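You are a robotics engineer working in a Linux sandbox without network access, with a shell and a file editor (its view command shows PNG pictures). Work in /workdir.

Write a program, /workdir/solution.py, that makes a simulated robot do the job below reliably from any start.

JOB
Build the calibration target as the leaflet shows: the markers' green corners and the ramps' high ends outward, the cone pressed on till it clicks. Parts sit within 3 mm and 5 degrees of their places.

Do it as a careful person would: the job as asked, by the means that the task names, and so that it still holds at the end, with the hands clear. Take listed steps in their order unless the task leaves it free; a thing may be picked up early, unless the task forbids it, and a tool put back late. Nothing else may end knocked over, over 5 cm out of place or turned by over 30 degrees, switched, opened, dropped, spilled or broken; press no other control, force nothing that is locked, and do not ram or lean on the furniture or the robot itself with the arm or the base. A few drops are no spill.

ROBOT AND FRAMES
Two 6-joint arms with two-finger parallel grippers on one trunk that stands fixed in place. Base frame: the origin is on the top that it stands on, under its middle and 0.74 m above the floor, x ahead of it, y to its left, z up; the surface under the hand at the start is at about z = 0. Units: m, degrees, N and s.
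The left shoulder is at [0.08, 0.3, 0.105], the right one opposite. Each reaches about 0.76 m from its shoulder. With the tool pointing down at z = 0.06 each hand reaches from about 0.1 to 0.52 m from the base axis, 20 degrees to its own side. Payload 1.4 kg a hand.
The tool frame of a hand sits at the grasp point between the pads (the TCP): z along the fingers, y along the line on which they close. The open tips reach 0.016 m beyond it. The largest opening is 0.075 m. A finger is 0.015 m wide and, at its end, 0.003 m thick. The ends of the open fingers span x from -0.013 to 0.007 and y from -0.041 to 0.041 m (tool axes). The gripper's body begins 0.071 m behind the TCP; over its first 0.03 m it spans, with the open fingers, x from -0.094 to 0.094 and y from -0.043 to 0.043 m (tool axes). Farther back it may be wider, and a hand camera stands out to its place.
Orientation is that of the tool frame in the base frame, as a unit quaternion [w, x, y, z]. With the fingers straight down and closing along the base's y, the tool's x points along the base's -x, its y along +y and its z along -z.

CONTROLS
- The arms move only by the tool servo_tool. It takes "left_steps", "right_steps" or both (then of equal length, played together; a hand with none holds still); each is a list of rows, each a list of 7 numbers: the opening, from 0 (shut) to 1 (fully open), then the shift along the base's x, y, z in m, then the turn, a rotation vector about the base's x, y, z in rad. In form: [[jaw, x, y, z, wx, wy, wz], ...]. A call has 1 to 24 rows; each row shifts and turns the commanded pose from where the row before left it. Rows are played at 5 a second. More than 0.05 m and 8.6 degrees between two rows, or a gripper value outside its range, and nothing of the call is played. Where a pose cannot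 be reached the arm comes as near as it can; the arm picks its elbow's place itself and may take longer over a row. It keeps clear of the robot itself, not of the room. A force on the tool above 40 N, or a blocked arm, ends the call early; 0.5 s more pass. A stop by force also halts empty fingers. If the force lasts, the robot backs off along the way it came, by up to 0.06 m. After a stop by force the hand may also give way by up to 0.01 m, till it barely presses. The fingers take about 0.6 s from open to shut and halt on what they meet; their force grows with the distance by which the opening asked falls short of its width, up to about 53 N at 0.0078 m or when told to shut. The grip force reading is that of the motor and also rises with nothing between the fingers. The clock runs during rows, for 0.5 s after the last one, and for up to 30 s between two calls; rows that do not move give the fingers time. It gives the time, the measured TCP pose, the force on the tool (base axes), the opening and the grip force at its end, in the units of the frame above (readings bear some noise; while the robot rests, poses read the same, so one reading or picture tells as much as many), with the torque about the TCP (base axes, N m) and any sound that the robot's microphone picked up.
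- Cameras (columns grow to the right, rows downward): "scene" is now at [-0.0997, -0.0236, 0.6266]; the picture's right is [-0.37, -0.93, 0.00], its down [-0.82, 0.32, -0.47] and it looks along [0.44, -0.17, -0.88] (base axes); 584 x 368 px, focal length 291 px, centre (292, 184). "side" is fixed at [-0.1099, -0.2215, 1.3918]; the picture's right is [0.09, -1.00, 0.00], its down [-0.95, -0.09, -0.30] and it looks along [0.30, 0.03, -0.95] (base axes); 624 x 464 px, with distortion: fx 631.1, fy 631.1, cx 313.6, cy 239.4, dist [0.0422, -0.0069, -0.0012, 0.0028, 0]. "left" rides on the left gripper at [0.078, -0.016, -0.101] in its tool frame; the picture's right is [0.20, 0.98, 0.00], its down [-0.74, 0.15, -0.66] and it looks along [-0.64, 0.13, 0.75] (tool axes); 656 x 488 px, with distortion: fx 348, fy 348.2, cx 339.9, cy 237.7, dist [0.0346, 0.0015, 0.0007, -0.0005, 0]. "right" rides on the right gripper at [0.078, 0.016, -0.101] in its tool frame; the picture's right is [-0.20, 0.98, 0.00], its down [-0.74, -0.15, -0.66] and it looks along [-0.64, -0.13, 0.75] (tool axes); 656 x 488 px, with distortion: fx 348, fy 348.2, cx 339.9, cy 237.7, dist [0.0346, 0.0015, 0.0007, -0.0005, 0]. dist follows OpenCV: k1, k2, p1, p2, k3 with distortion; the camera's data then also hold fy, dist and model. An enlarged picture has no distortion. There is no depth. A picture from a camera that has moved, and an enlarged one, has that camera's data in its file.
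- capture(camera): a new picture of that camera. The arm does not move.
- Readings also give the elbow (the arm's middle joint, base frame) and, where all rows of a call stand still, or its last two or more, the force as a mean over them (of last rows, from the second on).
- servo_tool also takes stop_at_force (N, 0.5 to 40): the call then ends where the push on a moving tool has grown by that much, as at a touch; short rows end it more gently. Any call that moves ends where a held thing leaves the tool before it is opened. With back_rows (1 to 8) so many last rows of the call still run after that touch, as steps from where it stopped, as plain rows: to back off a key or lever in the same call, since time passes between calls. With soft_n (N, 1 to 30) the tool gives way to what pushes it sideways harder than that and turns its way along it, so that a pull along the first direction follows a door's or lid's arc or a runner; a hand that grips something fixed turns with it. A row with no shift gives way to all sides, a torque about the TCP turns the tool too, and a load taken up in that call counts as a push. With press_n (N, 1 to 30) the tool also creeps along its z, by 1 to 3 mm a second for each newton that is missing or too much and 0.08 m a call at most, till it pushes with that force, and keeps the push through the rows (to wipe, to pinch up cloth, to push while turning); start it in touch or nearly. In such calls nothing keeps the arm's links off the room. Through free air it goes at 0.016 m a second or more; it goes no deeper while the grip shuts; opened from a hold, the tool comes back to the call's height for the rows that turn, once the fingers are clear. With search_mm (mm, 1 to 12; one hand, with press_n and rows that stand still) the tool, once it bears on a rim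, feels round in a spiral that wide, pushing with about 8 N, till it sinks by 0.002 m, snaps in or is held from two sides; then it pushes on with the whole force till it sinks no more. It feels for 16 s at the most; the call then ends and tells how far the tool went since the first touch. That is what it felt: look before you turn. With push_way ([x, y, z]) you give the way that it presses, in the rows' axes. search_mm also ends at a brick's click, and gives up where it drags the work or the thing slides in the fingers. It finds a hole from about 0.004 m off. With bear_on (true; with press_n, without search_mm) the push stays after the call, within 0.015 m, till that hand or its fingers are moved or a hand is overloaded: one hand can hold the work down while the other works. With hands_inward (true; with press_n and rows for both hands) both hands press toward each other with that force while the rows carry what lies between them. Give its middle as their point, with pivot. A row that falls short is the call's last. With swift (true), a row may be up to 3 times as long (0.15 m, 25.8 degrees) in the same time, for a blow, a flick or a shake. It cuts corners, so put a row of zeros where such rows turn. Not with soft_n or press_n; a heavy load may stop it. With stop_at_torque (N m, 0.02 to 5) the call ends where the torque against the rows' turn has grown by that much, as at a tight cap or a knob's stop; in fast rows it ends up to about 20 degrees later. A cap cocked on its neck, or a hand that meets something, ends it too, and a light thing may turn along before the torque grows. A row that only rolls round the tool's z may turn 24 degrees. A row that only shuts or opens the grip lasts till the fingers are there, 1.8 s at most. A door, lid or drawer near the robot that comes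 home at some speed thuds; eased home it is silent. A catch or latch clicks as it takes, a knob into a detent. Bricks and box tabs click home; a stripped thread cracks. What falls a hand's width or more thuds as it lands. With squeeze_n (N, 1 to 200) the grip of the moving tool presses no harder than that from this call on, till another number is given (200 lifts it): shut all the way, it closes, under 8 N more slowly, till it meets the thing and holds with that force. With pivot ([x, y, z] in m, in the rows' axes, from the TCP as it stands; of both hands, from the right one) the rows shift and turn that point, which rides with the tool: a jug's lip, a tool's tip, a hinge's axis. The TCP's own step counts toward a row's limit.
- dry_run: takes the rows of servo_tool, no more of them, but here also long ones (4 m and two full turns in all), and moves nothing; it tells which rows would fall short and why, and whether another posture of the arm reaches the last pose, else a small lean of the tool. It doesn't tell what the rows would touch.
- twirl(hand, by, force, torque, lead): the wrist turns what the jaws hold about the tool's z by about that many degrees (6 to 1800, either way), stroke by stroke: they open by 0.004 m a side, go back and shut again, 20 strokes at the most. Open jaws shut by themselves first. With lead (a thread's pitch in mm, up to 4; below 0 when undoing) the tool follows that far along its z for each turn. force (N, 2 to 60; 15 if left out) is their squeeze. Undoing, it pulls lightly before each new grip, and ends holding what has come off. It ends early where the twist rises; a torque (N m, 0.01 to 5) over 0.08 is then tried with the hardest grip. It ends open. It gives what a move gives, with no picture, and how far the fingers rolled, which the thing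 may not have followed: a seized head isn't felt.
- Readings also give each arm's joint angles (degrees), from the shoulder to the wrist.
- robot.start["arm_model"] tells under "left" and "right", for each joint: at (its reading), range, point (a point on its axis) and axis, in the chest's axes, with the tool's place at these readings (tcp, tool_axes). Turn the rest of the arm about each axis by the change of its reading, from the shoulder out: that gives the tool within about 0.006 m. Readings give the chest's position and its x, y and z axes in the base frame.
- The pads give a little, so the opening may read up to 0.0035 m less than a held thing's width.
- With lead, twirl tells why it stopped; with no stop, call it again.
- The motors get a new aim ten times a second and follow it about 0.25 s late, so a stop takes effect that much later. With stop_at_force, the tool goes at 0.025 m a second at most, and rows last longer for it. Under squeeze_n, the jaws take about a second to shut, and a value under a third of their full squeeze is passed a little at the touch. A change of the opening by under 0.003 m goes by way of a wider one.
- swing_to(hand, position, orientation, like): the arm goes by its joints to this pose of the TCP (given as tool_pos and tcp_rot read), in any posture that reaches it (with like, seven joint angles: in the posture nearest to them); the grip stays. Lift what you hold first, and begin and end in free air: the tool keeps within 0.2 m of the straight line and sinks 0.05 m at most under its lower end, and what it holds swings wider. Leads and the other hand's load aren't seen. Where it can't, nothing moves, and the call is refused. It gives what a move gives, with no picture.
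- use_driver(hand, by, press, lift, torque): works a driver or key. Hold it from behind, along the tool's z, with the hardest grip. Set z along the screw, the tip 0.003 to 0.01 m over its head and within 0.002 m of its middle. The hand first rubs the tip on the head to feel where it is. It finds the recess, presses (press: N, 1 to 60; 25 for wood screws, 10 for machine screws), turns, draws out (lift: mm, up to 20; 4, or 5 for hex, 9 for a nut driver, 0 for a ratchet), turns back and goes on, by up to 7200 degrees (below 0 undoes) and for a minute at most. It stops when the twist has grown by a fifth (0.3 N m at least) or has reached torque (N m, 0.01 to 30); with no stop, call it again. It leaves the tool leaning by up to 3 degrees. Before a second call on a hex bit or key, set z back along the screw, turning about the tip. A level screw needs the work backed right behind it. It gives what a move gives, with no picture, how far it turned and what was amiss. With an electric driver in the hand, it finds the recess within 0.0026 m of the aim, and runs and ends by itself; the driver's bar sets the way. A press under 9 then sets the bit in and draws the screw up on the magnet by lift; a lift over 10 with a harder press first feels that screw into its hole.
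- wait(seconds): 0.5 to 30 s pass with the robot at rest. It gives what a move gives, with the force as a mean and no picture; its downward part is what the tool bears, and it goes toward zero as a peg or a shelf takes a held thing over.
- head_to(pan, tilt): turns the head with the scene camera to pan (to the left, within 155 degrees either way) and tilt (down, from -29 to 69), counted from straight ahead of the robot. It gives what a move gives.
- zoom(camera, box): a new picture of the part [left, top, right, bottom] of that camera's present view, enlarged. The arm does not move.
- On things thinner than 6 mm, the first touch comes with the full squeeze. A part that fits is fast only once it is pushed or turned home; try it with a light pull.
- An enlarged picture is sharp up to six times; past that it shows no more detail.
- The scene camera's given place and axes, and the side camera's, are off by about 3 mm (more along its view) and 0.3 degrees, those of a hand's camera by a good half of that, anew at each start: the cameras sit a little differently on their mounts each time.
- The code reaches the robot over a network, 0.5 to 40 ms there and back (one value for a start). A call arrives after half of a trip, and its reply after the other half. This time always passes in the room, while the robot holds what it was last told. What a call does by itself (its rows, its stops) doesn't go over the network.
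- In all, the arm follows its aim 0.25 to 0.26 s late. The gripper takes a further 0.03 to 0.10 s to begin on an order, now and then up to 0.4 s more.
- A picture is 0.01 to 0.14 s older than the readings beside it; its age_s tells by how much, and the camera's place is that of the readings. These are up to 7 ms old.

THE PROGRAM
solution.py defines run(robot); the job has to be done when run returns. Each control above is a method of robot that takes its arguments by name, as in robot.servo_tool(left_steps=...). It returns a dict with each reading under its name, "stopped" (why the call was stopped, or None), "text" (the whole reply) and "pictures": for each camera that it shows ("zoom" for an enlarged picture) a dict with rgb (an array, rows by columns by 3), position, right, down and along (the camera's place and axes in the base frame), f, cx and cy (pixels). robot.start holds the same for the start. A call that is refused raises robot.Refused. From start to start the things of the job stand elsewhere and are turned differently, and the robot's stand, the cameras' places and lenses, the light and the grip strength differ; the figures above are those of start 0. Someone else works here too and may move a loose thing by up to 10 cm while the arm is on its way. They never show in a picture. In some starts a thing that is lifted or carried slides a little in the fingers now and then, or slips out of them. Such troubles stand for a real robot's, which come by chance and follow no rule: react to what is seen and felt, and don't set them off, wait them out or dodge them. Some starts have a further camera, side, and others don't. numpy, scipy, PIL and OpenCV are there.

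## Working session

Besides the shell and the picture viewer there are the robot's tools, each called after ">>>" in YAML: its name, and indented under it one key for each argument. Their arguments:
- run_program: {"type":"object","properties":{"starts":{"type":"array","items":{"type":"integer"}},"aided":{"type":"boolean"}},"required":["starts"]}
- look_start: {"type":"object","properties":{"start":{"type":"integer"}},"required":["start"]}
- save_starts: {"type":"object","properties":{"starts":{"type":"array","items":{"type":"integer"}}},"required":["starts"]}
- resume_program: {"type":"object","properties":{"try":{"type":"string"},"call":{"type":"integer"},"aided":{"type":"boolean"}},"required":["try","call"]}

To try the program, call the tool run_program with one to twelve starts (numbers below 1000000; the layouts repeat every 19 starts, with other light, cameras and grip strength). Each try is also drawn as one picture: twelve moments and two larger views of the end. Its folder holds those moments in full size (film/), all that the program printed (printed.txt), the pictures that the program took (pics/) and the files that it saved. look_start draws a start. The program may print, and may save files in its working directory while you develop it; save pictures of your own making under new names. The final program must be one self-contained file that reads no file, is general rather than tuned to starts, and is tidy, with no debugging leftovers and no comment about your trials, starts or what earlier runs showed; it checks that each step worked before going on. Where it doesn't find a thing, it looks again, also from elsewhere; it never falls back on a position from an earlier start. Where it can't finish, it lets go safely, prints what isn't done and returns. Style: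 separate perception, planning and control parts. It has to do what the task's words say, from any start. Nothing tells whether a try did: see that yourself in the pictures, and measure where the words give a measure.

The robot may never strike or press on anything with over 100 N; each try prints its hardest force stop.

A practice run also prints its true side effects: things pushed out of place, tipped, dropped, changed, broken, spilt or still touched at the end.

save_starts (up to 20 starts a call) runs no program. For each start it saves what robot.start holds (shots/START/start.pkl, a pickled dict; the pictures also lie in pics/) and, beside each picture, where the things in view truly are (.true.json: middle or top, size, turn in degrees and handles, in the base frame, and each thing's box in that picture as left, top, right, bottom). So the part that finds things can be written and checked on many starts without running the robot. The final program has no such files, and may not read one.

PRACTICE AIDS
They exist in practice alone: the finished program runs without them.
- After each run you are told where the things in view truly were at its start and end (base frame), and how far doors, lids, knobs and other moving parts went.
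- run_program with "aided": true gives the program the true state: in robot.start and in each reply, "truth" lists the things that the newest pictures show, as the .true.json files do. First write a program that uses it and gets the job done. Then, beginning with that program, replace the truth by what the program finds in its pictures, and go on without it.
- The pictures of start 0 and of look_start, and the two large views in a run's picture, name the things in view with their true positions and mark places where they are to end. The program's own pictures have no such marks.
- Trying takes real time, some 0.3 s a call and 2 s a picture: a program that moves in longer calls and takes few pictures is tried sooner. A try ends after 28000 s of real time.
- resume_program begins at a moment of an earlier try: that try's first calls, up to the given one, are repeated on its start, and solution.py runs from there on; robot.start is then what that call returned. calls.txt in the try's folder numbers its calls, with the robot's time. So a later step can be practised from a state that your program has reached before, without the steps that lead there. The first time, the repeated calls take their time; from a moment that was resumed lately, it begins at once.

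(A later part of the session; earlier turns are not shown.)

```bash
cd /workdir && cat src/10_geometry.py src/20_kit.py src/25_robot.py
```

```text
import contextlib
import functools
import itertools
import re
from collections import Counter, namedtuple

import cv2
import numpy as np
from scipy.cluster.vq import kmeans2
from scipy.ndimage import minimum_filter1d
from scipy.spatial import ConvexHull
from scipy.spatial.transform import Rotation

MM = 1e-3
DEG = np.pi / 180
EX, EY, EZ = np.eye(3)


# ======================================================================================
# Geometry: poses are 4 x 4 matrices, small motions are [shift, rotation vector]
# ======================================================================================

def norm(v):
    return np.linalg.norm(v, axis=-1)


def unit(v):
    v = np.asarray(v, float)
    return v / np.maximum(norm(v), 1e-12)[..., None]


def rot(vector):
    """The rotation matrices of one or more rotation vectors."""
    return Rotation.from_rotvec(np.reshape(vector, (-1, 3))).as_matrix().reshape(np.shape(vector) + (3,))


def rotvec(matrix):
    return Rotation.from_matrix(matrix).as_rotvec()


def pose_of(position=(0, 0, 0), rotation=np.eye(3)):
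    pose = np.zeros(np.broadcast_shapes(np.shape(position)[:-1], np.shape(rotation)[:-2]) + (4, 4))
    pose[..., :3, :3], pose[..., :3, 3], pose[..., 3, 3] = rotation, position, 1
    return pose


def inverse(pose):
    return pose_of(-pose[:3, :3].T @ pose[:3, 3], pose[:3, :3].T)


def apply(pose, points):
    return np.asarray(points) @ pose[:3, :3].T + pose[:3, 3]


def shifted(pose, shift):
    return pose_of(pose[..., :3, 3] + shift, pose[..., :3, :3])


def stepped(pose, step):
    """The pose after steps (... x 6) that shift it and turn it about its own origin."""
    return pose_of(pose[..., :3, 3] + step[..., :3], rot(step[..., 3:]) @ pose[..., :3, :3])


def motion(step, pivot):
    """The rigid motion that turns about `pivot` by step[3:] and shifts by step[:3]."""
    turn = rot(step[3:])
    return pose_of(pivot + step[:3] - turn @ pivot, turn)


def step_between(start, end):
    return np.r_[end[:3, 3] - start[:3, 3], rotvec(end[:3, :3] @ start[:3, :3].T)]


def angle_between(a, b):
    return np.arctan2(norm(np.cross(a, b)), np.dot(a, b))


def turn_onto(a, b):
    """The smallest rotation that takes direction a to direction b."""
    return rot(unit(np.cross(a, b)) * angle_between(a, b))


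def spread(shift, turn, axes=np.eye(3)):
    """Covariance of a small motion from its deviations along and about `axes`."""
    both = np.kron(np.eye(2), axes)
    return both @ np.diag(np.r_[np.ones(3) * shift, np.ones(3) * turn] ** 2) @ both.T


def circle(radius, centre, count=None):
    """Points and tangents (n x 6) of a level circle."""
    count = count or int(np.clip(radius / (0.3 * MM), 16, 64))
    a = np.arange(count) * 2 * np.pi / count
    out = np.c_[np.cos(a), np.sin(a), 0 * a]
    return np.c_[centre + radius * out, np.cross(EZ, out)]


def line(a, b, spacing=2 * MM):
    """Points and tangents (n x 6) of a straight edge."""
    a, b = np.asarray(a, float), np.asarray(b, float)
    count = max(1, int(norm(b - a) / spacing))
    along = (np.arange(count) + 0.5)[:, None] / count
    return np.c_[a + along * (b - a), np.tile(unit(b - a), (count, 1))]


def loop(corners, spacing=2 * MM):
    return np.vstack([line(a, b, spacing) for a, b in zip(corners, np.roll(corners, -1, 0))])


def rectangle(half_x, half_y, centre):
    return np.array([(1, 1, 0), (-1, 1, 0), (-1, -1, 0), (1, -1, 0)]) * [half_x, half_y, 0] + centre


NO_EDGES = np.zeros((0, 6))


class Solid:
    """A convex piece of a thing, with the edges that a camera can see on it."""

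    def __init__(self, corners, edges=NO_EDGES):
        self.corners, self.edges = np.asarray(corners, float), edges
        self.hull = ConvexHull(self.corners)
        self.planes = np.unique(self.hull.equations.round(7), axis=0)
        self.centre = (self.corners.min(0) + self.corners.max(0)) / 2
        self.radius = norm(self.corners - self.centre).max()

    def contour(self, eye):
        return self.edges

    def balance(self):
        """The centre of the volume."""
        inside = self.corners.mean(0)
        triangles = self.corners[self.hull.simplices] - inside
        return inside + np.average(triangles.sum(1) / 4, 0, np.abs(np.linalg.det(triangles)))

    def skin(self, spacing):
        """Points spread over the surface, with their outward normals (n x 6)."""
        pieces = []
        for triangle, plane in zip(self.corners[self.hull.simplices], self.hull.equations):
            n = int(2 * norm(triangle - np.roll(triangle, 1, 0)).max() / spacing) + 1
            i, j = np.tril_indices(n + 1)
            points = np.c_[j, i - j, n - i] @ triangle / n
            pieces.append(np.c_[points, np.tile(plane[:3], (len(points), 1))])
        skin = np.vstack(pieces)
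        return skin[np.unique(np.round(skin[:, :3] / spacing), axis=0, return_index=True)[1]]

    def depth(self, points):
        """How deep points are inside."""
        return -(points @ self.planes[:, :3].T + self.planes[:, 3]).max(1)

    def top(self, xy, pose):
        """Height of the upper surface over each ground point; zero beside the solid."""
        normals = self.planes[:, :3] @ pose[:3, :3].T
        rise = np.where(np.abs(normals[:, 2]) < 1e-6, -1e-6, normals[:, 2])
        level = -(xy @ normals[:, :2].T + self.planes[:, 3] - normals @ pose[:3, 3]) / rise
        upper, lower = level[..., rise > 0].min(-1), level[..., rise < 0].max(-1)
        return np.where(upper >= lower, upper, 0)

    def hides(self, eye, points, margin):
        """Which sight lines from the eye pass through this solid, grown by `margin`."""
        rays = points - eye
        reach = np.clip(rays @ (self.centre - eye) / (rays * rays).sum(1), 0, 1)
        hidden = norm(eye + reach[:, None] * rays - self.centre) < self.radius + abs(margin)
        if hidden.any():
            outside = self.planes[:, :3] @ eye + self.planes[:, 3] - margin
            rate = rays[hidden] @ self.planes[:, :3].T + 1e-15
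            crossing = -outside / rate
            enter = np.where(rate < 0, crossing, 0).max(1)
            leave = np.where(rate > 0, crossing, 1).min(1)
            hidden[hidden] = np.maximum(enter, 0) < np.minimum(leave, 1)
        return hidden


class Turned(Solid):
    """A cylinder or cone round the z axis (sizes in mm); `rims` names the circles that show as edges."""

    def __init__(self, r0, z0, r1, z1, rims=(0, 1)):
        self.ends = (r0 * MM, z0 * MM), (r1 * MM, z1 * MM)
        corners = np.vstack([circle(r, z * EZ, 24)[:, :3] for r, z in self.ends])
        edges = [circle(self.ends[i][0], self.ends[i][1] * EZ) for i in rims]
        super().__init__(corners, np.vstack(edges + [NO_EDGES]))

    def contour(self, eye):
        (r0, z0), (r1, z1) = self.ends
        grazing = (r0 + (r1 - r0) * (eye[2] - z0) / (z1 - z0)) / max(norm(eye[:2]), 1e-9)
        if abs(grazing) >= 1 or z1 - z0 < 5 * MM:
            return self.edges
        sides = [rot(EZ * (np.arctan2(eye[1], eye[0]) + s * np.arccos(grazing))) @ EX for s in (1, -1)]
        return np.vstack([self.edges] + [line(r0 * s + z0 * EZ, r1 * s + z1 * EZ, 1.2 * MM) for s in sides])


class Ball(Solid):
    """A ball on the z axis (sizes in mm)."""

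    def __init__(self, radius, z):
        rings = [circle(radius * np.cos(a), (z + radius * np.sin(a)) * EZ, 16)[:, :3] * MM
                 for a in np.linspace(-1.45, 1.45, 9)]
        super().__init__(np.vstack(rings))

    def contour(self, eye):
        ratio = self.radius / norm(eye - self.centre)
        ring = circle(self.radius * np.sqrt(max(1 - ratio ** 2, 0)), self.radius * ratio * EZ, 48)
        facing = turn_onto(EZ, eye - self.centre)
        return np.c_[self.centre + ring[:, :3] @ facing.T, ring[:, 3:] @ facing.T]


def block(bottom, top):
    """A solid between two matching polygons (in mm), with all of its edges."""
    bottom, top = np.array(bottom) * MM, np.array(top) * MM
    edges = [loop(bottom), loop(top)] + [line(a, b) for a, b in zip(bottom, top)]
    return Solid(np.vstack([bottom, top]), np.vstack(edges))


def box(half_x, half_y, z0, z1, x=0, y=0):
    return block(rectangle(half_x, half_y, [x, y, z0]), rectangle(half_x, half_y, [x, y, z1]))


def slab(half_x, half_y, height, rounding):
    """A plate with rounded corners (sizes in mm); its upper rim is the edge."""
    rim = []
    for quarter, centre in enumerate(rectangle(half_x - rounding, half_y - rounding, height * EZ)):
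        rim += [centre + rounding * rot(EZ * (quarter + k / 3) * np.pi / 2) @ EX for k in range(4)]
    rim = np.array(rim) * MM
    return Solid(np.vstack([rim, rim * [1, 1, 0]]), loop(rim, 3 * MM))


def capsule(a, b, radius):
    directions = unit([d for d in itertools.product((-1, 0, 1), repeat=3) if any(d)])
    return Solid(np.vstack([np.add(end, radius * directions) for end in (a, b)]))
# ======================================================================================
# The kit: shapes of the things, and where the leaflet puts the parts
# ======================================================================================

class Hold:
    """A way to hold a part, at `height` on its axis and `width` across (in mm and degrees).

    The fingertips go `reach` beyond that point, but not below the height `floor`. The tool may be
    tilted against the axis by up to `tilt`, and turned about it to the `yaws` (None: any).
    """

    def __init__(self, height, width, reach, tilt, floor=-np.inf, yaws=None):
        self.height, self.width, self.reach, self.floor = np.array([height, width, reach, floor]) * MM
        self.tilt, self.yaws = tilt * DEG, yaws


class Kind:
    """The shape and colours of a thing. A part's origin is in the face on which it sits."""

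    def __init__(self, name, solids, marks=NO_EDGES, paint=None, symmetry=360, heading=180, holds=(), depth=0, recess=0):
        self.name, self.solids, self.marks = name, solids, marks
        self.symmetry = symmetry * DEG      # the turn that maps it onto itself; 0 if it is round
        self.heading = heading * DEG        # how far it may be turned away from the robot
        self.holds = holds
        self.depth = depth * MM             # how far it slides into or onto its seat
        self.recess = recess * MM           # how deep under its surface some marks lie
        self.corners = np.vstack([solid.corners for solid in solids])
        self.centre = (self.corners.min(0) + self.corners.max(0)) / 2
        self.radius = norm(self.corners - self.centre).max()
        self.top = self.corners[:, 2].max()
        self.swatches, self.colours = NO_EDGES, np.array([], str)
        if paint:
            self.skin = np.vstack([solid.skin(max(3 * MM, self.radius / 30)) for solid in solids])
            colours, painted = np.array([paint(*point / MM) for point in self.skin[:, :3]]), self.skin[:, 2] >= 0
            chosen = np.hstack([thinned(np.flatnonzero(painted & (colours == c)), 70) for c in np.unique(colours)])
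            self.swatches, self.colours = self.skin[chosen], colours[chosen]

    def laid(self, turn):
        """The pose in which it touches the ground when so turned, with its centre over the origin."""
        return pose_of(-turn @ self.centre * [1, 1, 0] - (self.corners @ turn[2]).min() * EZ, turn)

    def leanings(self):
        """Poses with any side up, in which it may lean on something."""
        count = 100 if self.symmetry else 13
        polar = np.arccos(np.linspace(-0.99, 0.99, count)) if self.symmetry else np.linspace(0.1, 3, count)
        around = 2.4 * np.arange(count)
        ups = np.c_[np.sin(polar) * np.cos(around), np.sin(polar) * np.sin(around), np.cos(polar)]
        return [self.laid(turn_onto(up, EZ)) for up in ups]

    def balance(self):
        return np.average([s.balance() for s in self.solids], 0, [s.hull.volume for s in self.solids])

    def poise(self, turns):
        """How high its centre of gravity is when it touches the ground so turned."""
        return (turns[..., 2, :] @ (self.balance - self.corners).T).max(-1)

    @functools.lru_cache(None)
    def rests(self, nudge):
        """The poses in which it lies on a level surface and stays when tipped by `nudge` degrees."""
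        rests = []
        for axis in (EY, EX) if self.symmetry else (EY,):
            turns = rot(np.arange(0, 360 if self.symmetry else 170, 0.5)[:, None] * DEG * axis)
            heights, sideways = self.poise(turns), rot(np.outer([-3, 3], np.cross(axis, EZ)) * DEG)
            for turn in turns[heights <= minimum_filter1d(heights, 8 * nudge + 1, mode="wrap")]:
                if self.poise(sideways @ turn).min() > self.poise(turn) - 0.05 * MM \
                        and all(turn[2] @ rest[2, :3] < 0.97 for rest in rests):
                    rests.append(self.laid(turn))
        return rests

    def brinks(self, rest):
        """The pose, if any, that is most upside down among those from which it surely tips into a rest."""
        turns = rot(np.arange(90)[:, None] * DEG * unit(np.cross(EZ, rest[:3, 2]))) @ rest[:3, :3]
        angle = np.argmax(np.diff(self.poise(turns)) <= 0) - 10
        return [self.laid(turns[angle])] if angle > 8 and self.symmetry else []


class Thing:
    def __init__(self, kind, pose, astray=False, leaning=False):
        self.kind, self.pose = kind, pose
        self.astray = astray        # it has left the place where it stood at first, and may lie anyhow
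        self.leaning = leaning      # it need not rest level on the ground
        self.confirmed = False      # a hand's camera has seen it so
        self.sightings = []         # views of it, each with the other things that it shows

    @property
    def centre(self):
        return apply(self.pose, self.kind.centre)

    def placed(self, samples):
        return np.c_[apply(self.pose, samples[:, :3]), samples[:, 3:] @ self.pose[:3, :3].T]

    def contour(self, eye):
        """The edges as seen from a point; seen edge-on, the marks on its top run together."""
        eye = apply(inverse(self.pose), eye)
        marks = self.kind.marks if unit(eye - self.kind.top * EZ)[2] > 0.25 else NO_EDGES
        return self.placed(np.vstack([s.contour(eye) for s in self.kind.solids] + [marks]))

    def hides(self, eye, points, margin):
        back = inverse(self.pose)
        eye, points = apply(back, eye), apply(back, points)
        return np.any([solid.hides(eye, points, margin - self.kind.recess) for solid in self.kind.solids], 0)


def misplacement(thing, pose):
    """How far a thing is from a pose: the distance and the angle."""
    step = step_between(pose, thing.pose)
    angle = norm(step[3:]) if thing.kind.symmetry else angle_between(pose[:3, 2], thing.pose[:3, 2])
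    return norm(step[:3]), angle


def lies_at(thing, pose, distance=2.2 * MM, angle=4 * DEG):
    return all(np.less(misplacement(thing, pose), (distance, angle)))


def thinned(items, count):
    return items[np.linspace(0, len(items) - 1, min(count, len(items))).astype(int)]


def plain(colour):
    return lambda x, y, z: colour


PITCH, PLATE_TOP = 58 * MM, 26 * MM


def make_plate():
    """The base plate; its orange stripe runs along the front (-x) edge."""
    marks = [loop(rectangle(3.9 * MM, 85 * MM, [-81.9 * MM, 0, PLATE_TOP + 0.4 * MM]), 3 * MM)]
    for row, column in itertools.product((-1, 0, 1), (-2, -1, 0, 1, 2)):
        centre = np.array([row * PITCH, column * PITCH, PLATE_TOP - MM])    # under the hole's chamfer
        if abs(column) == 2:
            marks.append(loop(rectangle(7.2 * MM, 7.2 * MM, centre)))
        elif row or not column:
            marks.append(circle(5 * MM, centre, 24))
    return Kind("base plate", [slab(87.1, 145.1, 25.6, 6)], np.vstack(marks), recess=0.7,
                paint=lambda x, y, z: "orange" if -85 < x < -79 and abs(y) < 84 and z > 25 else "grey")


def make_leaflet():
    """The easel; its origin is under the middle of the sheet's lower edge, and it leans to +x."""
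    def on_sheet(y, up):
        return np.array([149 * up, y, 4 + 260 * up]) * MM
    sheet = np.array([on_sheet(y, up) for y, up in ((210, 0), (-210, 0), (-210, 1), (210, 1))])
    feet = rectangle(98, 210, [98, 0, 0]) * MM
    rules = [line(on_sheet(y, 0.04), on_sheet(y, 0.88), 8 * MM) for y in (-101, 0, 101)]
    return Kind("leaflet", [Solid(np.vstack([sheet, feet]), loop(sheet, 5 * MM))], np.vstack(rules), heading=70)


def make_tray(name, half_x, half_y):
    return Kind(name, [slab(half_x, half_y, 18, 5)], symmetry=90 if half_x == half_y else 180)


def make_post(colour, ball):
    solids = [Turned(4.7, -12, 4.7, 0.3, ()), Turned(15.45, 0.3, 15.45, 4.2),
              Turned(6.95, 4.2, 6.95, ball - 10, ()), Ball(12.44, ball)]
    return Kind(colour + " ball post", solids, symmetry=0, depth=12,
                holds=[Hold(ball, 25, 19, 70), Hold(ball, 25, 7, 110)],
                paint=lambda x, y, z: colour if z < ball - 11 else "grey")


def make_disc(size, radius, depth):
    bore = circle(6.25 * MM, 11 * MM * EZ, 24)
    return Kind(size + " step disc", [Turned(radius, 0.4, radius, 11.6)], bore, plain("grey"),
                symmetry=0, holds=[Hold(8, 2 * radius, 12, 60, floor=2)], depth=depth, recess=0.7)


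def make_square_peg():
    shaft, end = box(6.8, 6.8, -9.7, 0.4), rectangle(5.6, 5.6, -11 * EZ) * MM
    return Solid(np.vstack([shaft.corners, end]), np.vstack([shaft.edges, loop(end)]))


def make_marker():
    """A corner marker; its green corner is at +x, +y."""
    def paint(x, y, z):
        if z > 2 and min(x, y) > 1.8 and x + y > 19:
            return "green"
        return "black" if z > 13.5 and x * y > 0 and max(abs(x), abs(y)) < 18 else "white"
    c = 18.1
    print_lines = [(-c, 0, c, 0), (0, -c, 0, c), (c, c, 0, c), (c, c, c, 0), (-c, -c, 0, -c),
                   (-c, -c, -c, 0), (c, 0.7, 0.7, c)]
    marks = [line(np.r_[ends[:2], 14.1] * MM, np.r_[ends[2:], 14.1] * MM, MM) for ends in print_lines]
    tile = box(19, 19, 0.4, 13.7)
    flanks = [line(foot, foot + 12 * MM * EZ) for foot in np.array([(19, 1.8, 1), (1.8, 19, 1)]) * MM]
    return Kind("corner marker", [Solid(tile.corners, np.vstack([tile.edges] + flanks)), make_square_peg()],
                np.vstack(marks), paint, holds=[Hold(7, 38, 12, 180, floor=2.3, yaws=(0, 90, 180, 270))], depth=11)


def make_ramp():
    """A ramp block; its high end is at +x."""
    foot = rectangle(18.83, 13.87, 0)
    slope = foot + np.where(foot[:, :1] > 0, 31.8, 10) * EZ
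    holds = [Hold(12, 28, 12, 70, floor=3, yaws=(0, 180)), Hold(10, 28, 4, 180, yaws=(0, 180)),
             Hold(6.5, 38, 12, 120, floor=2, yaws=(90, 270))]
    return Kind("ramp block", [block(foot + 0.3 * EZ, slope), make_square_peg()], paint=plain("teal"),
                holds=holds, depth=11)


PLATE, LEAFLET = make_plate(), make_leaflet()
TRAYS = [make_tray("post tray", 55, 90), make_tray("block tray", 65, 100), make_tray("spindle stand", 25, 25)]
SPINDLE = Kind("spindle", [Turned(4.7, -12, 4.7, 0.4, ()), Turned(11.9, 0.4, 11.9, 3.5),
                           Turned(6, 3.5, 6, 50.2, (1,)), Turned(6, 50.2, 4.2, 52.1, (1,))],
               paint=plain("grey"), symmetry=0, holds=[Hold(36, 12, 12, 70), Hold(40, 12, 3, 120)], depth=12)
DISCS = [make_disc("large", 28, 48), make_disc("medium", 22, 36), make_disc("small", 16, 24)]
CONE = Kind("cone", [Turned(10.9, 0.3, 10.9, 14, (0,)), Turned(10.9, 14, 0.78, 32, (1,))],
            circle(10.9 * MM, 11.7 * MM * EZ), plain("orange"), symmetry=0,
            holds=[Hold(8, 22, 12, 60, floor=2), Hold(9, 22, 4, 150)], depth=12)
TALL_POST, MEDIUM_POST, SHORT_POST = make_post("red", 70.4), make_post("blue", 50.4), make_post("yellow", 30.4)
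MARKER, RAMP = make_marker(), make_ramp()


class Seat:
    """A part's place on the plate: row (+1 is the back), column (+ is left), height and turn."""

    def __init__(self, kind, row=0, column=0, height=0, yaw=0):
        self.kind = kind
        self.name = f"{kind.name} at row {row}, column {column}"
        self.on_plate = pose_of([row * PITCH, column * PITCH, PLATE_TOP + height * MM], rot(EZ * yaw * DEG))

    def lies_over(self, other):
        offset = self.on_plate[:3, 3] - other.on_plate[:3, 3]
        return norm(offset[:2]) < MM < offset[2]


# The leaflet's steps in their order; within a step the order is free.
STEPS = [
    [Seat(SPINDLE)],
    [Seat(DISCS[0], height=4)],
    [Seat(DISCS[1], height=16)],
    [Seat(DISCS[2], height=28)],
    [Seat(CONE, height=40)],
    [Seat(TALL_POST, 1, -1), Seat(SHORT_POST, -1, -1), Seat(MEDIUM_POST, 1, 0),
     Seat(TALL_POST, 1, 1), Seat(SHORT_POST, -1, 0), Seat(MEDIUM_POST, -1, 1)],
    [Seat(MARKER, 1, 2, yaw=0), Seat(MARKER, -1, 2, yaw=90), Seat(RAMP, 0, 2, yaw=90),
     Seat(MARKER, 1, -2, yaw=270), Seat(MARKER, -1, -2, yaw=180), Seat(RAMP, 0, -2, yaw=270)],
]
PART_KINDS = [seat.kind for step in STEPS for seat in step]
SEARCH_ORDER = [TALL_POST, MEDIUM_POST, SHORT_POST, RAMP, MARKER, CONE, *DISCS, SPINDLE]
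# ======================================================================================
# The robot: shapes of its hands, and the kinematics of its arms
# ======================================================================================

JOINTS = [0, 1, 3, 4, 5, 6]         # the entries of a joint reading that are real joints
DOWN = np.diag([-1.0, 1, -1])       # the tool pointing down, with its camera to the rear
FULL_OPENING = 75 * MM
EMPTY = 5 * MM                      # fingers that are closer hold nothing
TIP = 15.5 * MM                     # how far the fingertips reach beyond the tool's origin


def make_finger(side):
    """A finger of the shut gripper in the tool frame, from its cross sections (mm)."""
    sections = [np.array([(front, inner, z), (front, outer, z), (back, outer, z), (back, inner, z)])
                * [MM, side * MM, MM] for z, front, back, inner, outer in (
                    (14.8, 6.2, -5.9, -0.17, 2.67), (-12.2, 6.4, -29, 0.54, 7.37),
                    (-42, 7.1, -60, 3.35, 19.24), (-50, 7.1, -74, 3.5, 24), (-60, 7.1, -94, 3.5, 24))]
    solids = [Solid(np.vstack([a, b]), np.vstack([line(p, q, 1.5 * MM) for p, q in zip(a, b)]) if k < 2 else NO_EDGES)
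              for k, (a, b) in enumerate(zip(sections, sections[1:]))]
    return Kind("finger", solids, loop(sections[0], 0.7 * MM))


FINGERS = {side: make_finger(side) for side in (1, -1)}
PALM = Kind("palm", [box(51, 43, -88, -62, x=-44)])
MAST = Thing(Kind("mast", [Turned(55, 0, 55, 600)]), np.eye(4))
SHOULDER = Kind("shoulder", [Turned(75, 0, 75, 400)])


def fingers_at(tool, opening):
    return [Thing(kind, tool @ pose_of(side * opening / 2 * EY)) for side, kind in FINGERS.items()]


class HandShape:
    """Points on the surface of a hand and its wrist, in the tool frame."""

    def __init__(self, camera):
        self.camera = camera
        x, y, z = camera / MM
        solids = PALM.solids + [box(17, 17, z - 25, z + 10, x + 7, y), box(40, 8, z - 30, z - 10, x - 40, y / 2)]
        wrist = capsule([-44 * MM, 0, -0.12], [-44 * MM, 0, -0.24], 48 * MM).skin(16 * MM)
        self.body = np.vstack([solid.skin(9 * MM) for solid in solids] + [wrist])[:, :3]
        self.fingers = {side: np.vstack([kind.corners] + [s.skin(7 * MM)[:, :3] for s in kind.solids])
                        for side, kind in FINGERS.items()}

    def points(self, opening):
        return np.vstack([self.body] + [p + side * opening / 2 * EY for side, p in self.fingers.items()])


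class Kinematics:
    """The nominal kinematics of an arm. Angles may be stacked (... x 6), as may poses."""

    SQUARE = np.array([0, 0, 90, 90, 90, 0]) * DEG      # upper arm upright, tool pointing down

    def __init__(self, model, chest):
        self.at = np.radians(model["at"])[JOINTS]
        self.limits = np.radians(model["range"])[JOINTS]
        self.points = np.array(model["point"])[JOINTS] + chest
        self.axes = unit(np.array(model["axis"])[JOINTS])
        self.tool = pose_of(np.add(model["tcp"], chest), rot(rotvec(np.transpose(model["tool_axes"]))))
        tool, points, axes = self.chain(self.SQUARE)
        self.base = points[0] * [1, 1, 0]
        self.signs = np.sign([axes[0, 2], axes[4, 0], axes[5, 2]])
        wrist = np.r_[points[5, :2], points[4, 2]]
        self.wrist = apply(inverse(tool), wrist)
        self.wrist_drop = points[3, 2] - wrist[2]
        # In the arm's plane a point is the complex number height + i * reach.
        self.shoulder, elbow, end = [p[2] + 1j * (p[0] - self.base[0]) for p in points[1:4]]
        self.upper_arm, self.forearm = elbow - self.shoulder, end - elbow

    def chain(self, angles):
        """The tool's pose, and a point on each joint's axis with that axis."""
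        pose = np.broadcast_to(np.eye(4), angles.shape[:-1] + (4, 4))
        turns = rot((angles - self.at)[..., None] * self.axes)
        points, axes = [], []
        for k, (point, axis) in enumerate(zip(self.points, self.axes)):
            points.append(pose[..., :3, :] @ np.r_[point, 1])
            axes.append(pose[..., :3, :3] @ axis)
            pose = pose @ pose_of(point - turns[..., k, :, :] @ point, turns[..., k, :, :])
        return pose @ self.tool, np.stack(points, -2), np.stack(axes, -2)

    def jacobian(self, angles):
        tool, points, axes = self.chain(angles)
        return np.c_[np.cross(axes, tool[:3, 3] - points), axes].T

    def solve(self, poses):
        """The elbow-up angles for tool poses; out of reach, those of the stretched arm."""
        wrist = poses[..., :3, :] @ np.r_[self.wrist, 1] - self.base
        azimuth = np.arctan2(wrist[..., 1], wrist[..., 0])
        hand = rot(-azimuth[..., None] * EZ) @ poses[..., :3, :3] @ DOWN
        pitch = np.arctan2(hand[..., 0, 2], hand[..., 2, 2])
        sway = -np.arcsin(np.clip(hand[..., 1, 2], -1, 1))
        roll = np.arctan2(hand[..., 1, 0], hand[..., 1, 1])
        span = wrist[..., 2] + 1j * norm(wrist[..., :2]) + self.wrist_drop * np.exp(1j * pitch) - self.shoulder
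        a, b = abs(self.upper_arm), abs(self.forearm)
        bend = np.arccos(np.clip((abs(span) ** 2 - a * a - b * b) / (2 * a * b), -1, 1))
        lean = np.angle(span / (a + b * np.exp(1j * bend)) / self.upper_arm)
        elbow = bend - np.angle(self.forearm / self.upper_arm)
        first, fifth, sixth = self.signs
        return self.SQUARE + np.stack([first * azimuth, lean, elbow, pitch - lean - elbow, fifth * sway, sixth * roll], -1)

    def room(self, angles):
        """How far the angles are from the joints' limits and from a nearly stretched elbow."""
        bend = angles[..., 2] - self.SQUARE[2] + np.angle(self.forearm / self.upper_arm)
        limits = np.minimum(angles - self.limits[:, 0], self.limits[:, 1] - angles).min(-1)
        return np.minimum(limits, (bend - 20 * DEG) / 2)

    def body(self, angles):
        """The whole arm, generously, as a thing that hides and blocks."""
        tool, points, _ = self.chain(angles)
        wrist = apply(tool, self.wrist)
        hand = np.vstack([rectangle(30, 60, [0, 0, 30]), rectangle(120, 75, [0, 0, -60]), rectangle(120, 65, [0, 0, -140])])
        links = [capsule(a, b, 50 * MM) for a, b in zip([self.base, *points[1:4]], [*points[1:4], wrist])]
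        return Thing(Kind("arm", links + [Solid(apply(tool, hand * MM))]), np.eye(4))
```

```bash
cd /workdir && cat src/30_perception.py
```

```text
# ======================================================================================
# Perception: the shapes' edges and colours are matched to the pictures
# ======================================================================================

HUES = {"red": (-20, 11), "orange": (11, 35), "yellow": (35, 65), "green": (95, 158),
        "teal": (158, 200), "blue": (200, 255)}
SHADES = {"black": (0, 105), "grey": (0, 255), "white": (52, 255)}
DIRECTIONS = 8
VIEW_ERROR = spread(2.5 * MM, 0.7 * DEG)        # of a camera's pose, far from the fixtures

# The outcome of a match: the motion found, its covariance, the share of the edges and of the
# colours that the picture confirms, and the share of the outline that was in sight.
Match = namedtuple("Match", "step cov edges colours seen")


def quality(match):
    return match.edges * match.colours * min(1, 0.4 + match.seen)


class View:
    """A picture with the lens and the pose of its camera."""

    def __init__(self, picture):
        self.rgb = picture["rgb"]
        self.image = cv2.GaussianBlur(16 * np.sqrt(self.rgb.astype(np.float32) + 10), (0, 0), 0.8)
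        axes = np.c_[picture["right"], picture["down"], picture["along"]]
        self.pose = pose_of(picture["position"], rot(rotvec(axes)))
        self.focal = np.array([picture["f"], picture.get("fy", picture["f"])])
        self.middle = np.array([picture["cx"], picture["cy"]]) - 0.5
        self.distortion = picture.get("dist")
        self.size = np.array(self.rgb.shape[1::-1])
        self.maps = {}
        self.stale = np.zeros(self.rgb.shape[:2], np.uint8)

    @property
    def eye(self):
        return self.pose[:3, 3]

    def scale_at(self, point):
        """Pixels per metre at a point."""
        return self.focal[0] / max((point - self.eye) @ self.pose[:3, 2], 0.05)

    def project(self, points):
        local = (points - self.eye) @ self.pose[:3, :3]
        depth = np.maximum(local[..., 2], 1e-3)
        x, y = local[..., 0] / depth, local[..., 1] / depth
        if self.distortion is not None:
            k1, k2, p1, p2, k3 = self.distortion
            r = np.minimum(x * x + y * y, 2.5)
            gain = 1 + r * (k1 + r * (k2 + r * k3)) + 2 * np.clip(p1 * y + p2 * x, -0.1, 0.1)
            x, y = x * gain + p2 * r, y * gain + p1 * r
        return np.stack([x, y], -1) * self.focal + self.middle

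    def contains(self, pixels):
        return ((pixels > 3) & (pixels < self.size - 4)).all(-1)

    def index(self, pixels):
        """Rows and columns of pixels; those outside fall on the border."""
        whole = np.clip(pixels + 0.5, 0, self.size - 1).astype(np.int32)
        return whole[..., 1], whole[..., 0]

    def flatten(self, contour):
        """Pixels and picture normals of contour samples."""
        pixels = self.project(contour[:, :3])
        along = unit(self.project(contour[:, :3] + 1e-4 * contour[:, 3:]) - pixels)
        return pixels, along[:, ::-1] * [-1, 1]

    def compare(self, earlier):
        """Notes the pixels that look as they did in an earlier view from the same place."""
        gain = self.focal[0] / earlier.focal[0]
        before = cv2.warpAffine(earlier.image, np.c_[gain * np.eye(2), self.middle - gain * earlier.middle], self.size.tolist())
        before *= np.median(self.image / (before + 1e-3))
        change = np.abs(self.image - np.clip(self.image, cv2.erode(before, None), cv2.dilate(before, None))).max(2)
        self.stale = 1 - grown(cv2.erode(np.uint8(change > 8), None), 4)

    def unhidden(self, points, things, margin):
        free = np.ones(len(points), bool)
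        for thing in things:
            if free.any():
                free[free] = ~thing.hides(self.eye, points[free], margin)
        return free

    def outline(self, things, others=None):
        """The things' contour samples in sight, and their share of all that face the camera."""
        contour = np.vstack([thing.contour(self.eye) for thing in things])
        contour = contour[self.unhidden(contour[:, :3], things, -0.2 * MM)]
        if others is None:
            return contour, 1.0
        in_sight = self.in_sight(contour[:, :3], others)
        return contour[in_sight], in_sight.mean()

    def in_sight(self, points, others):
        free = self.contains(self.project(points))
        nearer = points + 6 * MM * unit(self.eye - points)
        free[free] = self.unhidden(nearer[free], others, 0.8 * MM)
        return free

    def swatches(self, things, others=None):
        """Surface points of the things that are in sight, and their colours."""
        samples = np.vstack([thing.placed(thing.kind.swatches) for thing in things])
        colours = np.hstack([thing.kind.colours for thing in things])
        points = samples[:, :3]
        chosen = (unit(self.eye - points) * samples[:, 3:]).sum(1) > 0.3
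        chosen[chosen] = self.unhidden(points[chosen], things, -0.2 * MM)
        if others is not None:
            chosen[chosen] = self.in_sight(points[chosen], others)
        return points[chosen], colours[chosen]

    def colour_map(self, colour, slack):
        """Where the picture has this colour within `slack` pixels."""
        if "hsv" not in self.maps:
            self.maps["hsv"] = cv2.cvtColor(cv2.blur(self.rgb, (3, 3)), cv2.COLOR_RGB2HSV)
        if (colour, slack) not in self.maps:
            hue, saturation, value = cv2.split(self.maps["hsv"])
            if colour in SHADES:
                low, high = SHADES[colour]
                found = ((saturation < 90) | (value < 40)) & (low <= value) & (value <= high)
            else:
                low, high = HUES[colour]
                vivid = saturation > 95 + 4 * np.maximum(30.0 - value, 0)
                found = vivid & ((2 * hue.astype(np.int16) - low) % 360 < high - low)
            self.maps[colour, slack] = grown(found.astype(np.uint8), slack)
        return self.maps[colour, slack]

    def edge_maps(self, slack, blank=None):
        """For each direction of the normal, how clear an edge lies within `slack` pixels (0 to 255)."""
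        if "edges" not in self.maps:
            gx, gy = [cv2.Sobel(self.image, -1, *order, scale=1 / 8) for order in ((1, 0), (0, 1))]
            xx, yy, xy = [cv2.transform(p, np.ones((1, 3))) for p in (gx * gx, gy * gy, gx * gy)]
            slopes = [np.sqrt(np.abs(float(np.cos(a) ** 2) * xx + float(np.sin(a) ** 2) * yy + float(np.sin(2 * a)) * xy))
                      for a in np.arange(DIRECTIONS) * np.pi / DIRECTIONS]
            self.maps["edges"] = []
            for k, slope in enumerate(slopes):
                clear = np.maximum(slope - 1.5 * slopes[k - DIRECTIONS // 2], 0) ** 2
                self.maps["edges"].append((255 * clear / (clear + 16)).astype(np.uint8))
        keep = 1 if blank is None else 1 - blank
        return np.array([cv2.blur(grown(edges * keep, slack), (slack | 1,) * 2) for edges in self.maps["edges"]])

    def edges_near(self, pixels, normals, reach):
        """Offsets along each normal of its four clearest edges, and how clear they are (0 to 1)."""
        offsets = np.arange(-reach - 2, reach + 3.0)
        across = pixels[:, None] + offsets[:, None] * normals[:, None]
        strips = [np.float32(across + side * (normals[:, ::-1] * [1, -1])[:, None]) for side in (-1.5, 0, 1.5)]
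        a, b, c = [cv2.remap(self.image, s, None, cv2.INTER_LINEAR, borderMode=cv2.BORDER_REPLICATE) for s in strips]
        profile = (a + b + c) / 3
        slope = norm(profile[:, 2:] - profile[:, :-2]) / 2
        before, here, after = slope[:, :-2], slope[:, 1:-1], slope[:, 2:]
        strength = np.where((here >= before) & (here > after), np.maximum(here - norm(c - a)[:, 2:-2] / 2, 0), 0)
        peak = np.clip(0.5 * (after - before) / np.maximum(2 * here - before - after, 1e-6), -0.5, 0.5)
        best = np.argsort(-strength, 1)[:, :4]
        strength = np.take_along_axis(strength, best, 1)
        clarity = strength ** 2 / (strength ** 2 + 6) * np.sqrt(strength / (strength[:, :1] + 1e-6))
        return np.take_along_axis(offsets[2:-2] + peak, best, 1), clarity

    def silhouettes(self, things, slack):
        """A mask of the pixels that the things cover."""
        mask = np.zeros(self.rgb.shape[:2], np.uint8)
        for corners in [apply(thing.pose, solid.corners) for thing in things for solid in thing.kind.solids]:
            depth = (corners - self.eye) @ self.pose[:3, 2:3] - 20 * MM
            ahead = depth[:, 0] > 0
            if ahead.any():
                front, lead = corners[ahead, None], depth[ahead, None]
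                cut = front + (corners[~ahead] - front) * lead / (lead - depth[~ahead])
                pixels = self.project(np.vstack([corners[ahead], cut.reshape(-1, 3)]))
                cv2.fillConvexPoly(mask, cv2.convexHull(np.int32(pixels + 0.5)), 1)
        return grown(mask, slack)


def grown(image, radius):
    """The local maximum within `radius` pixels, with an empty border."""
    result = cv2.dilate(image, np.ones((2 * radius + 1,) * 2, np.uint8))
    result[[0, -1]] = 0
    result[:, [0, -1]] = 0
    return result


def moved(things, step, pivot):
    return [Thing(thing.kind, motion(step, pivot) @ thing.pose, thing.astray, thing.leaning) for thing in things]


def colour_agreement(view, points, colours, slack):
    """Share of the points (... x n x 3) that show their colour, averaged over the colours."""
    rows, columns = view.index(view.project(points))
    shares = [view.colour_map(c, slack)[rows[..., colours == c], columns[..., colours == c]].mean(-1)
              for c in np.unique(colours) if (colours == c).sum() > 2]
    return np.mean(shares, 0) if shares else np.ones(points.shape[:-2])


def all_round(shares, normals):
    """A mean of the edges' shares (... x n) that is high only if edges of all directions have a high one."""
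    x, y = normals.T
    moments = np.float32(np.c_[x * x + 0.01, y * y + 0.01, x * y])
    part, whole = shares @ moments, moments.sum(0)
    return np.sqrt((part[..., 0] * part[..., 1] - part[..., 2] ** 2) / (whole[0] * whole[1] - whole[2] ** 2))


def rough_scores(view, things, others, place, edge_maps, slack):
    """Scores many placings at once; `place` maps points (n x 3) to their copies (m x n x 3)."""
    contour = thinned(view.outline(things, others)[0], 90)
    if not len(contour):
        return np.zeros(len(place(np.zeros((1, 3)))))
    normals = view.flatten(contour)[1]
    direction = np.round(np.arctan2(normals[:, 1], normals[:, 0]) * DIRECTIONS / np.pi).astype(int) % DIRECTIONS
    rows, columns = view.index(view.project(place(contour[:, :3])))
    points, colours = [thinned(a, 30) for a in view.swatches(things, others)]
    edges = all_round(edge_maps[direction, rows, columns] / np.float32(255), normals)
    return edges * colour_agreement(view, place(points), colours, slack // 2)


def refine(view, things, others, pivot, cov, step, slack):
    """Moves the things as one, from `step` on, till their edges lie on the picture's.

    `cov` is the prior of the motion and `slack` how many pixels the start may be off.
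    """
    prior = np.linalg.inv(cov)
    for reach in (2 * slack + 4, slack + 4, 4, 3):
        contour, seen = view.outline(moved(things, step, pivot), others)
        if len(contour) < 12:
            return Match(step, cov, 0.0, 0.0, 0.0)
        contour = thinned(contour, 900)
        points = contour[:, :3]
        pixels, normals = view.flatten(contour)
        offsets, clarity = view.edges_near(pixels, normals, reach)
        rate = np.stack([((view.project(points + 1e-5 * e) - pixels) * normals).sum(1) / 1e-5 for e in np.eye(3)], 1)
        jacobian = np.c_[rate, np.cross(points - pivot - step[:3], rate)]
        change, every = np.zeros(6), np.arange(len(points))
        for blur in np.geomspace(reach / 2, max(reach / 5, 0.9), 6):
            gaps = offsets - (jacobian @ change)[:, None]
            weights = clarity * np.exp(-0.5 * (gaps / blur) ** 2)
            nearest = weights.argmax(1)
            gap, weight = gaps[every, nearest], weights[every, nearest]
            weighted = jacobian.T * weight / (2 * blur) ** 2
            information = weighted @ jacobian + prior
            change += np.linalg.solve(information, weighted @ gap - prior @ (step + change))
        step = np.r_[step[:3] + change[:3], rotvec(rot(change[3:]) @ rot(step[3:]))]
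    colours = colour_agreement(view, *view.swatches(moved(things, step, pivot), others), 2)
    return Match(step, np.linalg.inv(information), float(all_round(weight, normals)), float(colours), seen)


def locate(view, things, others, pivot, cov, tries=4):
    """The motion, of prior covariance `cov`, that best lays the things on the picture."""
    steps = np.random.default_rng(0).standard_normal((1000 * tries, 6)) @ (1.2 * np.linalg.cholesky(cov)).T
    turns = Rotation.from_rotvec(steps[:, 3:]).as_matrix()

    def place(points, count=None):
        return (points - pivot) @ turns[:count].transpose(0, 2, 1) + pivot + steps[:count, None, :3]

    points = thinned(view.outline(things, others)[0], 40)[:, :3]
    if len(points) < 12:
        return Match(np.zeros(6), cov, 0.0, 0.0, 0.0)
    slack = int(np.clip(np.median(norm(view.project(place(points, 50)) - view.project(points))) / 6, 1, 6))
    scores = rough_scores(view, things, others, place, view.edge_maps(slack), slack)
    starts = [np.zeros(6), *steps[np.argsort(-scores)[:tries]]]
    prior = np.linalg.inv(cov)
    matches = [refine(view, things, others, pivot, cov, start, slack) for start in starts]
    best = max(matches, key=lambda m: m.edges * m.colours - 0.002 * m.step @ prior @ m.step)
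    return refine(view, things, others, pivot, cov, best.step, 1)


def sliding(distance, turn, leaning=False):
    """Covariance of a thing that may have slid and turned on what it stands on; `leaning`, also tipped."""
    rise, tip = (distance, 2 * turn) if leaning else (0.01 * MM, 0.005 * DEG)
    return spread([distance, distance, rise], [tip, tip, turn])


def as_matched(thing, match):
    """The thing where a match puts it; unless it leans, it stays level on the ground."""
    return moved([thing], match.step * (1 if thing.leaning else np.array([1, 1, 0, 0, 0, 1])), thing.centre)[0]


def settle(view, thing, others, distance):
    """The thing where the picture shows it, having slid by about `distance`, and the match."""
    freedom = sliding(distance, distance / thing.kind.radius, thing.leaning) + VIEW_ERROR * thing.astray
    match = locate(view, [thing], others, thing.centre, freedom, 2)
    return as_matched(thing, match), match


def ground_heights(xy, supports):
    heights = np.zeros(len(xy))
    for support in supports:
        heights = np.maximum(heights, support.kind.solids[0].top(xy, support.pose))
    return heights


def is_possible(thing, supports, others):
    """Whether a thing is neither in another's place nor sunk in what it lies on; its peg may be in a hole."""
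    corners = apply(thing.pose, thing.kind.corners)
    body = corners[thing.kind.corners[:, 2] >= 0]
    depths = [support.kind.solids[0].depth(apply(inverse(support.pose), body)).max() for support in supports]
    double = any(other.kind is thing.kind and lies_at(thing, other.pose, 25 * MM, 30 * DEG) for other in others)
    return not double and max(depths + [-corners[:, 2].min()]) < 5 * MM


def placings(kind, spacing, astray):
    """The thing in all the ways in which it may stand or, `astray`, lie or lean over the origin."""
    ways = [(np.eye(4), False)]
    if astray:
        ways += [(pose, False) for pose in kind.rests(1)] + [(pose, True) for pose in kind.leanings()]
    for pose, leaning in ways:
        span = min(kind.heading, kind.symmetry / 2) if abs(pose[2, 2]) > 0.999 else np.pi
        step = 20 * DEG if leaning and kind.symmetry else min(10 * DEG, 1.5 * spacing / kind.radius)
        for yaw in np.arange(-span, span + 1e-6, step):
            yield Thing(kind, pose_of(rotation=rot(EZ * yaw)) @ pose, astray, leaning)


def clusters(spots, weights, radius):
    """Groups of the spots that have some weight, around the heaviest first."""
    groups = []
    while (left := weights > 1e-4).any():
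        near = norm(spots - spots[weights.argmax()]) < radius
        groups.append(spots[near & left])
        weights = weights * ~near
    return [group for group in groups if len(group) > 25]


def rough_search(view, kind, spots, spacing, slack, supports, others, count, astray):
    """Scores the placings of a thing on the spots near unexplained edges or colours; best first."""
    scale = view.scale_at(spots.mean(0))
    blank = view.silhouettes(others, int(3.5 * MM * scale)) | view.stale if astray else view.silhouettes(others, 1)
    for support in supports:
        for pixel in view.project(view.outline([support], [])[0][:, :3]):
            cv2.circle(blank, np.int32(pixel + 0.5).tolist(), int(2 * MM * scale), 1, -1)
    edge_maps = view.edge_maps(slack, blank)
    hues = [colour for colour in np.unique(kind.colours) if colour in HUES and not (astray and kind is MARKER)]
    clues = view.colour_map(hues[0], 0) * (1 - blank) if hues else np.uint8(edge_maps.max(0) > 110)
    density = cv2.blur(np.float32(clues), (2 * int(kind.radius * scale) + 1,) * 2)
    groups = clusters(spots, density[view.index(view.project(spots + 12 * MM * EZ))],
                      25 * MM if astray else max(0.07, 1.4 * kind.radius))
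    candidates = []
    for group, thing in itertools.product(groups[:count + 5] if astray else groups, placings(kind, spacing, astray)):
        middle = group.mean(0)
        scores = rough_scores(view, [Thing(kind, shifted(thing.pose, middle))], None,
                              lambda points: points + (group - middle)[:, None], edge_maps, slack)
        for _ in range(count + 1):
            k = scores.argmax()
            candidates.append((scores[k], Thing(kind, shifted(thing.pose, group[k]), astray, thing.leaning)))
            scores[norm(group - group[k]) < 4 * spacing] = 0
    return [thing for score, thing in sorted(candidates, key=lambda c: -c[0]) if score > 0.1]


def search(view, kind, region, supports, others, count=1, astray=False):
    """Looks all over a region (x and y ranges) for a thing that stands upright or, `astray`, lies anyhow.

    It may lie on the table or on one of the `supports`; the `others` are known already and may
    hide it. Gives (thing, match) for the best places, best first.
    """
    spacing = 4 * MM if astray else max(2.5 * MM, kind.radius / 22)
    xy = np.stack(np.meshgrid(*[np.arange(*span, spacing) for span in region]), -1).reshape(-1, 2)
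    spots = np.c_[xy, ground_heights(xy, supports)]
    spots = spots[view.contains(view.project(spots))]
    if not len(spots):
        return []
    slack = int(np.clip(round(0.6 * spacing * view.scale_at(spots.mean(0))), 1, 8))
    found, tried, tries = [], np.zeros((0, 3)), 40 if astray else 8
    for thing in rough_search(view, kind, spots, spacing, slack, supports, others, count, astray):
        if len(tried) < (count + 1.5) * tries and (norm(tried - thing.centre) < 4 * spacing).sum() < tries:
            tried = np.vstack([tried, thing.centre])
            freedom = sliding(3 * spacing, 10 * DEG) + sliding(6 * MM, 5 * DEG, thing.leaning) + VIEW_ERROR * astray
            match = refine(view, [thing], supports + others, thing.centre, freedom, np.zeros(6), slack)
            found.append((as_matched(thing, match), match))
    distinct = []
    for thing, match in sorted(found, key=lambda find: -credit(*find)):
        if is_possible(thing, supports, others) and not any(
                thing.leaning >= other.leaning and lies_at(thing, other.pose, 8 * MM, 15 * DEG) for other, _ in distinct):
            distinct.append((thing, match))
    note_found(found)  #D
    return distinct


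def credit(thing, match):
    """How far a find is believed; a leaning pose has more freedom to fit by chance."""
    return quality(match) * match.colours * (0.9 if thing.leaning else 1)


def corroboration(thing, sightings):
    """The mean credit of a thing's pose in several views, each given with the other things in it."""
    freedom = sliding(2 * MM, 3 * DEG, thing.leaning) + VIEW_ERROR
    matches = [locate(view, [thing], others, thing.centre, freedom, 2) for view, others in sightings]
    return np.mean([credit(thing, match) - 0.005 * match.step @ np.linalg.solve(freedom, match.step) for match in matches])


class HeadCamera:
    """The scene camera, with its pose corrected on the base plate."""

    def __init__(self, robot):
        self.robot = robot
        self.correction = np.eye(4)
        self.whole = None

    def turn_to(self, point):
        self.correction = np.eye(4)
        sight = point - self.robot.start["pictures"]["scene"]["position"]
        self.robot.head_to(pan=float(np.arctan2(sight[1], sight[0]) / DEG),
                           tilt=float(min(68, np.arctan2(-sight[2], norm(sight[:2])) / DEG)))

    def overview(self):
        self.whole = self.robot.capture(camera="scene")["pictures"]["scene"]
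        return self.corrected(self.whole)

    def corrected(self, picture):
        view = View(picture)
        view.pose = view.pose @ self.correction
        return view

    def level_on(self, view, plate, others):
        """Corrects the camera, and the view, so that the plate lies flat on the table."""
        lever = np.eye(6)
        lever[:3, 3:] = np.cross(plate.centre - view.eye, np.eye(3))
        mount = lever @ spread(4 * MM, 0.3 * DEG) @ lever.T
        total = mount + sliding(6 * MM, DEG)
        match = refine(view, [plate], others, plate.centre, total, np.zeros(6), 2)
        levelled = motion(-mount @ np.linalg.solve(total, match.step), plate.centre) @ view.pose
        self.correction = self.correction @ inverse(view.pose) @ levelled
        view.pose = levelled

    def look(self, points, detail):
        """A view of the points with `detail` metres to a pixel, joined from enlarged pictures."""
        whole = self.corrected(self.whole)
        pixels = whole.project(points)
        zoom = np.clip(1 / (detail * whole.scale_at(points.mean(0))), 1.2, 6)
        tile = whole.size / zoom
        low = np.clip(np.minimum(pixels.min(0), (pixels.min(0) + pixels.max(0) - tile) / 2), 0, whole.size - tile)
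        high = np.clip(pixels.max(0), low + tile, whole.size)
        width, height = np.int32((high - low) * zoom)
        joined = np.zeros((height, width, 3), np.uint8)
        middle = (whole.middle + 0.5 - low) * zoom
        counts = np.ceil((high - low - tile) / (0.97 * tile) - 1e-6).astype(int) + 1
        for corner in itertools.product(*map(np.linspace, low, high - tile, counts)):
            piece = self.robot.zoom(camera="scene", box=np.r_[corner, corner + tile].tolist())["pictures"]["zoom"]
            gain = whole.focal[0] * zoom / piece["f"]
            offset = middle - 0.5 - gain * (np.array([piece["cx"], piece["cy"]]) - 0.5)
            warped = cv2.warpAffine(piece["rgb"], np.c_[gain * np.eye(2), offset], (width, height),
                                    flags=cv2.INTER_CUBIC, borderMode=cv2.BORDER_REPLICATE)
            left, top = np.int32((corner - low) * zoom * 1.005)
            joined[top:, left:] = warped[top:, left:]
        return self.corrected({**piece, "rgb": joined, "f": whole.focal[0] * zoom, "cx": middle[0], "cy": middle[1]})
```

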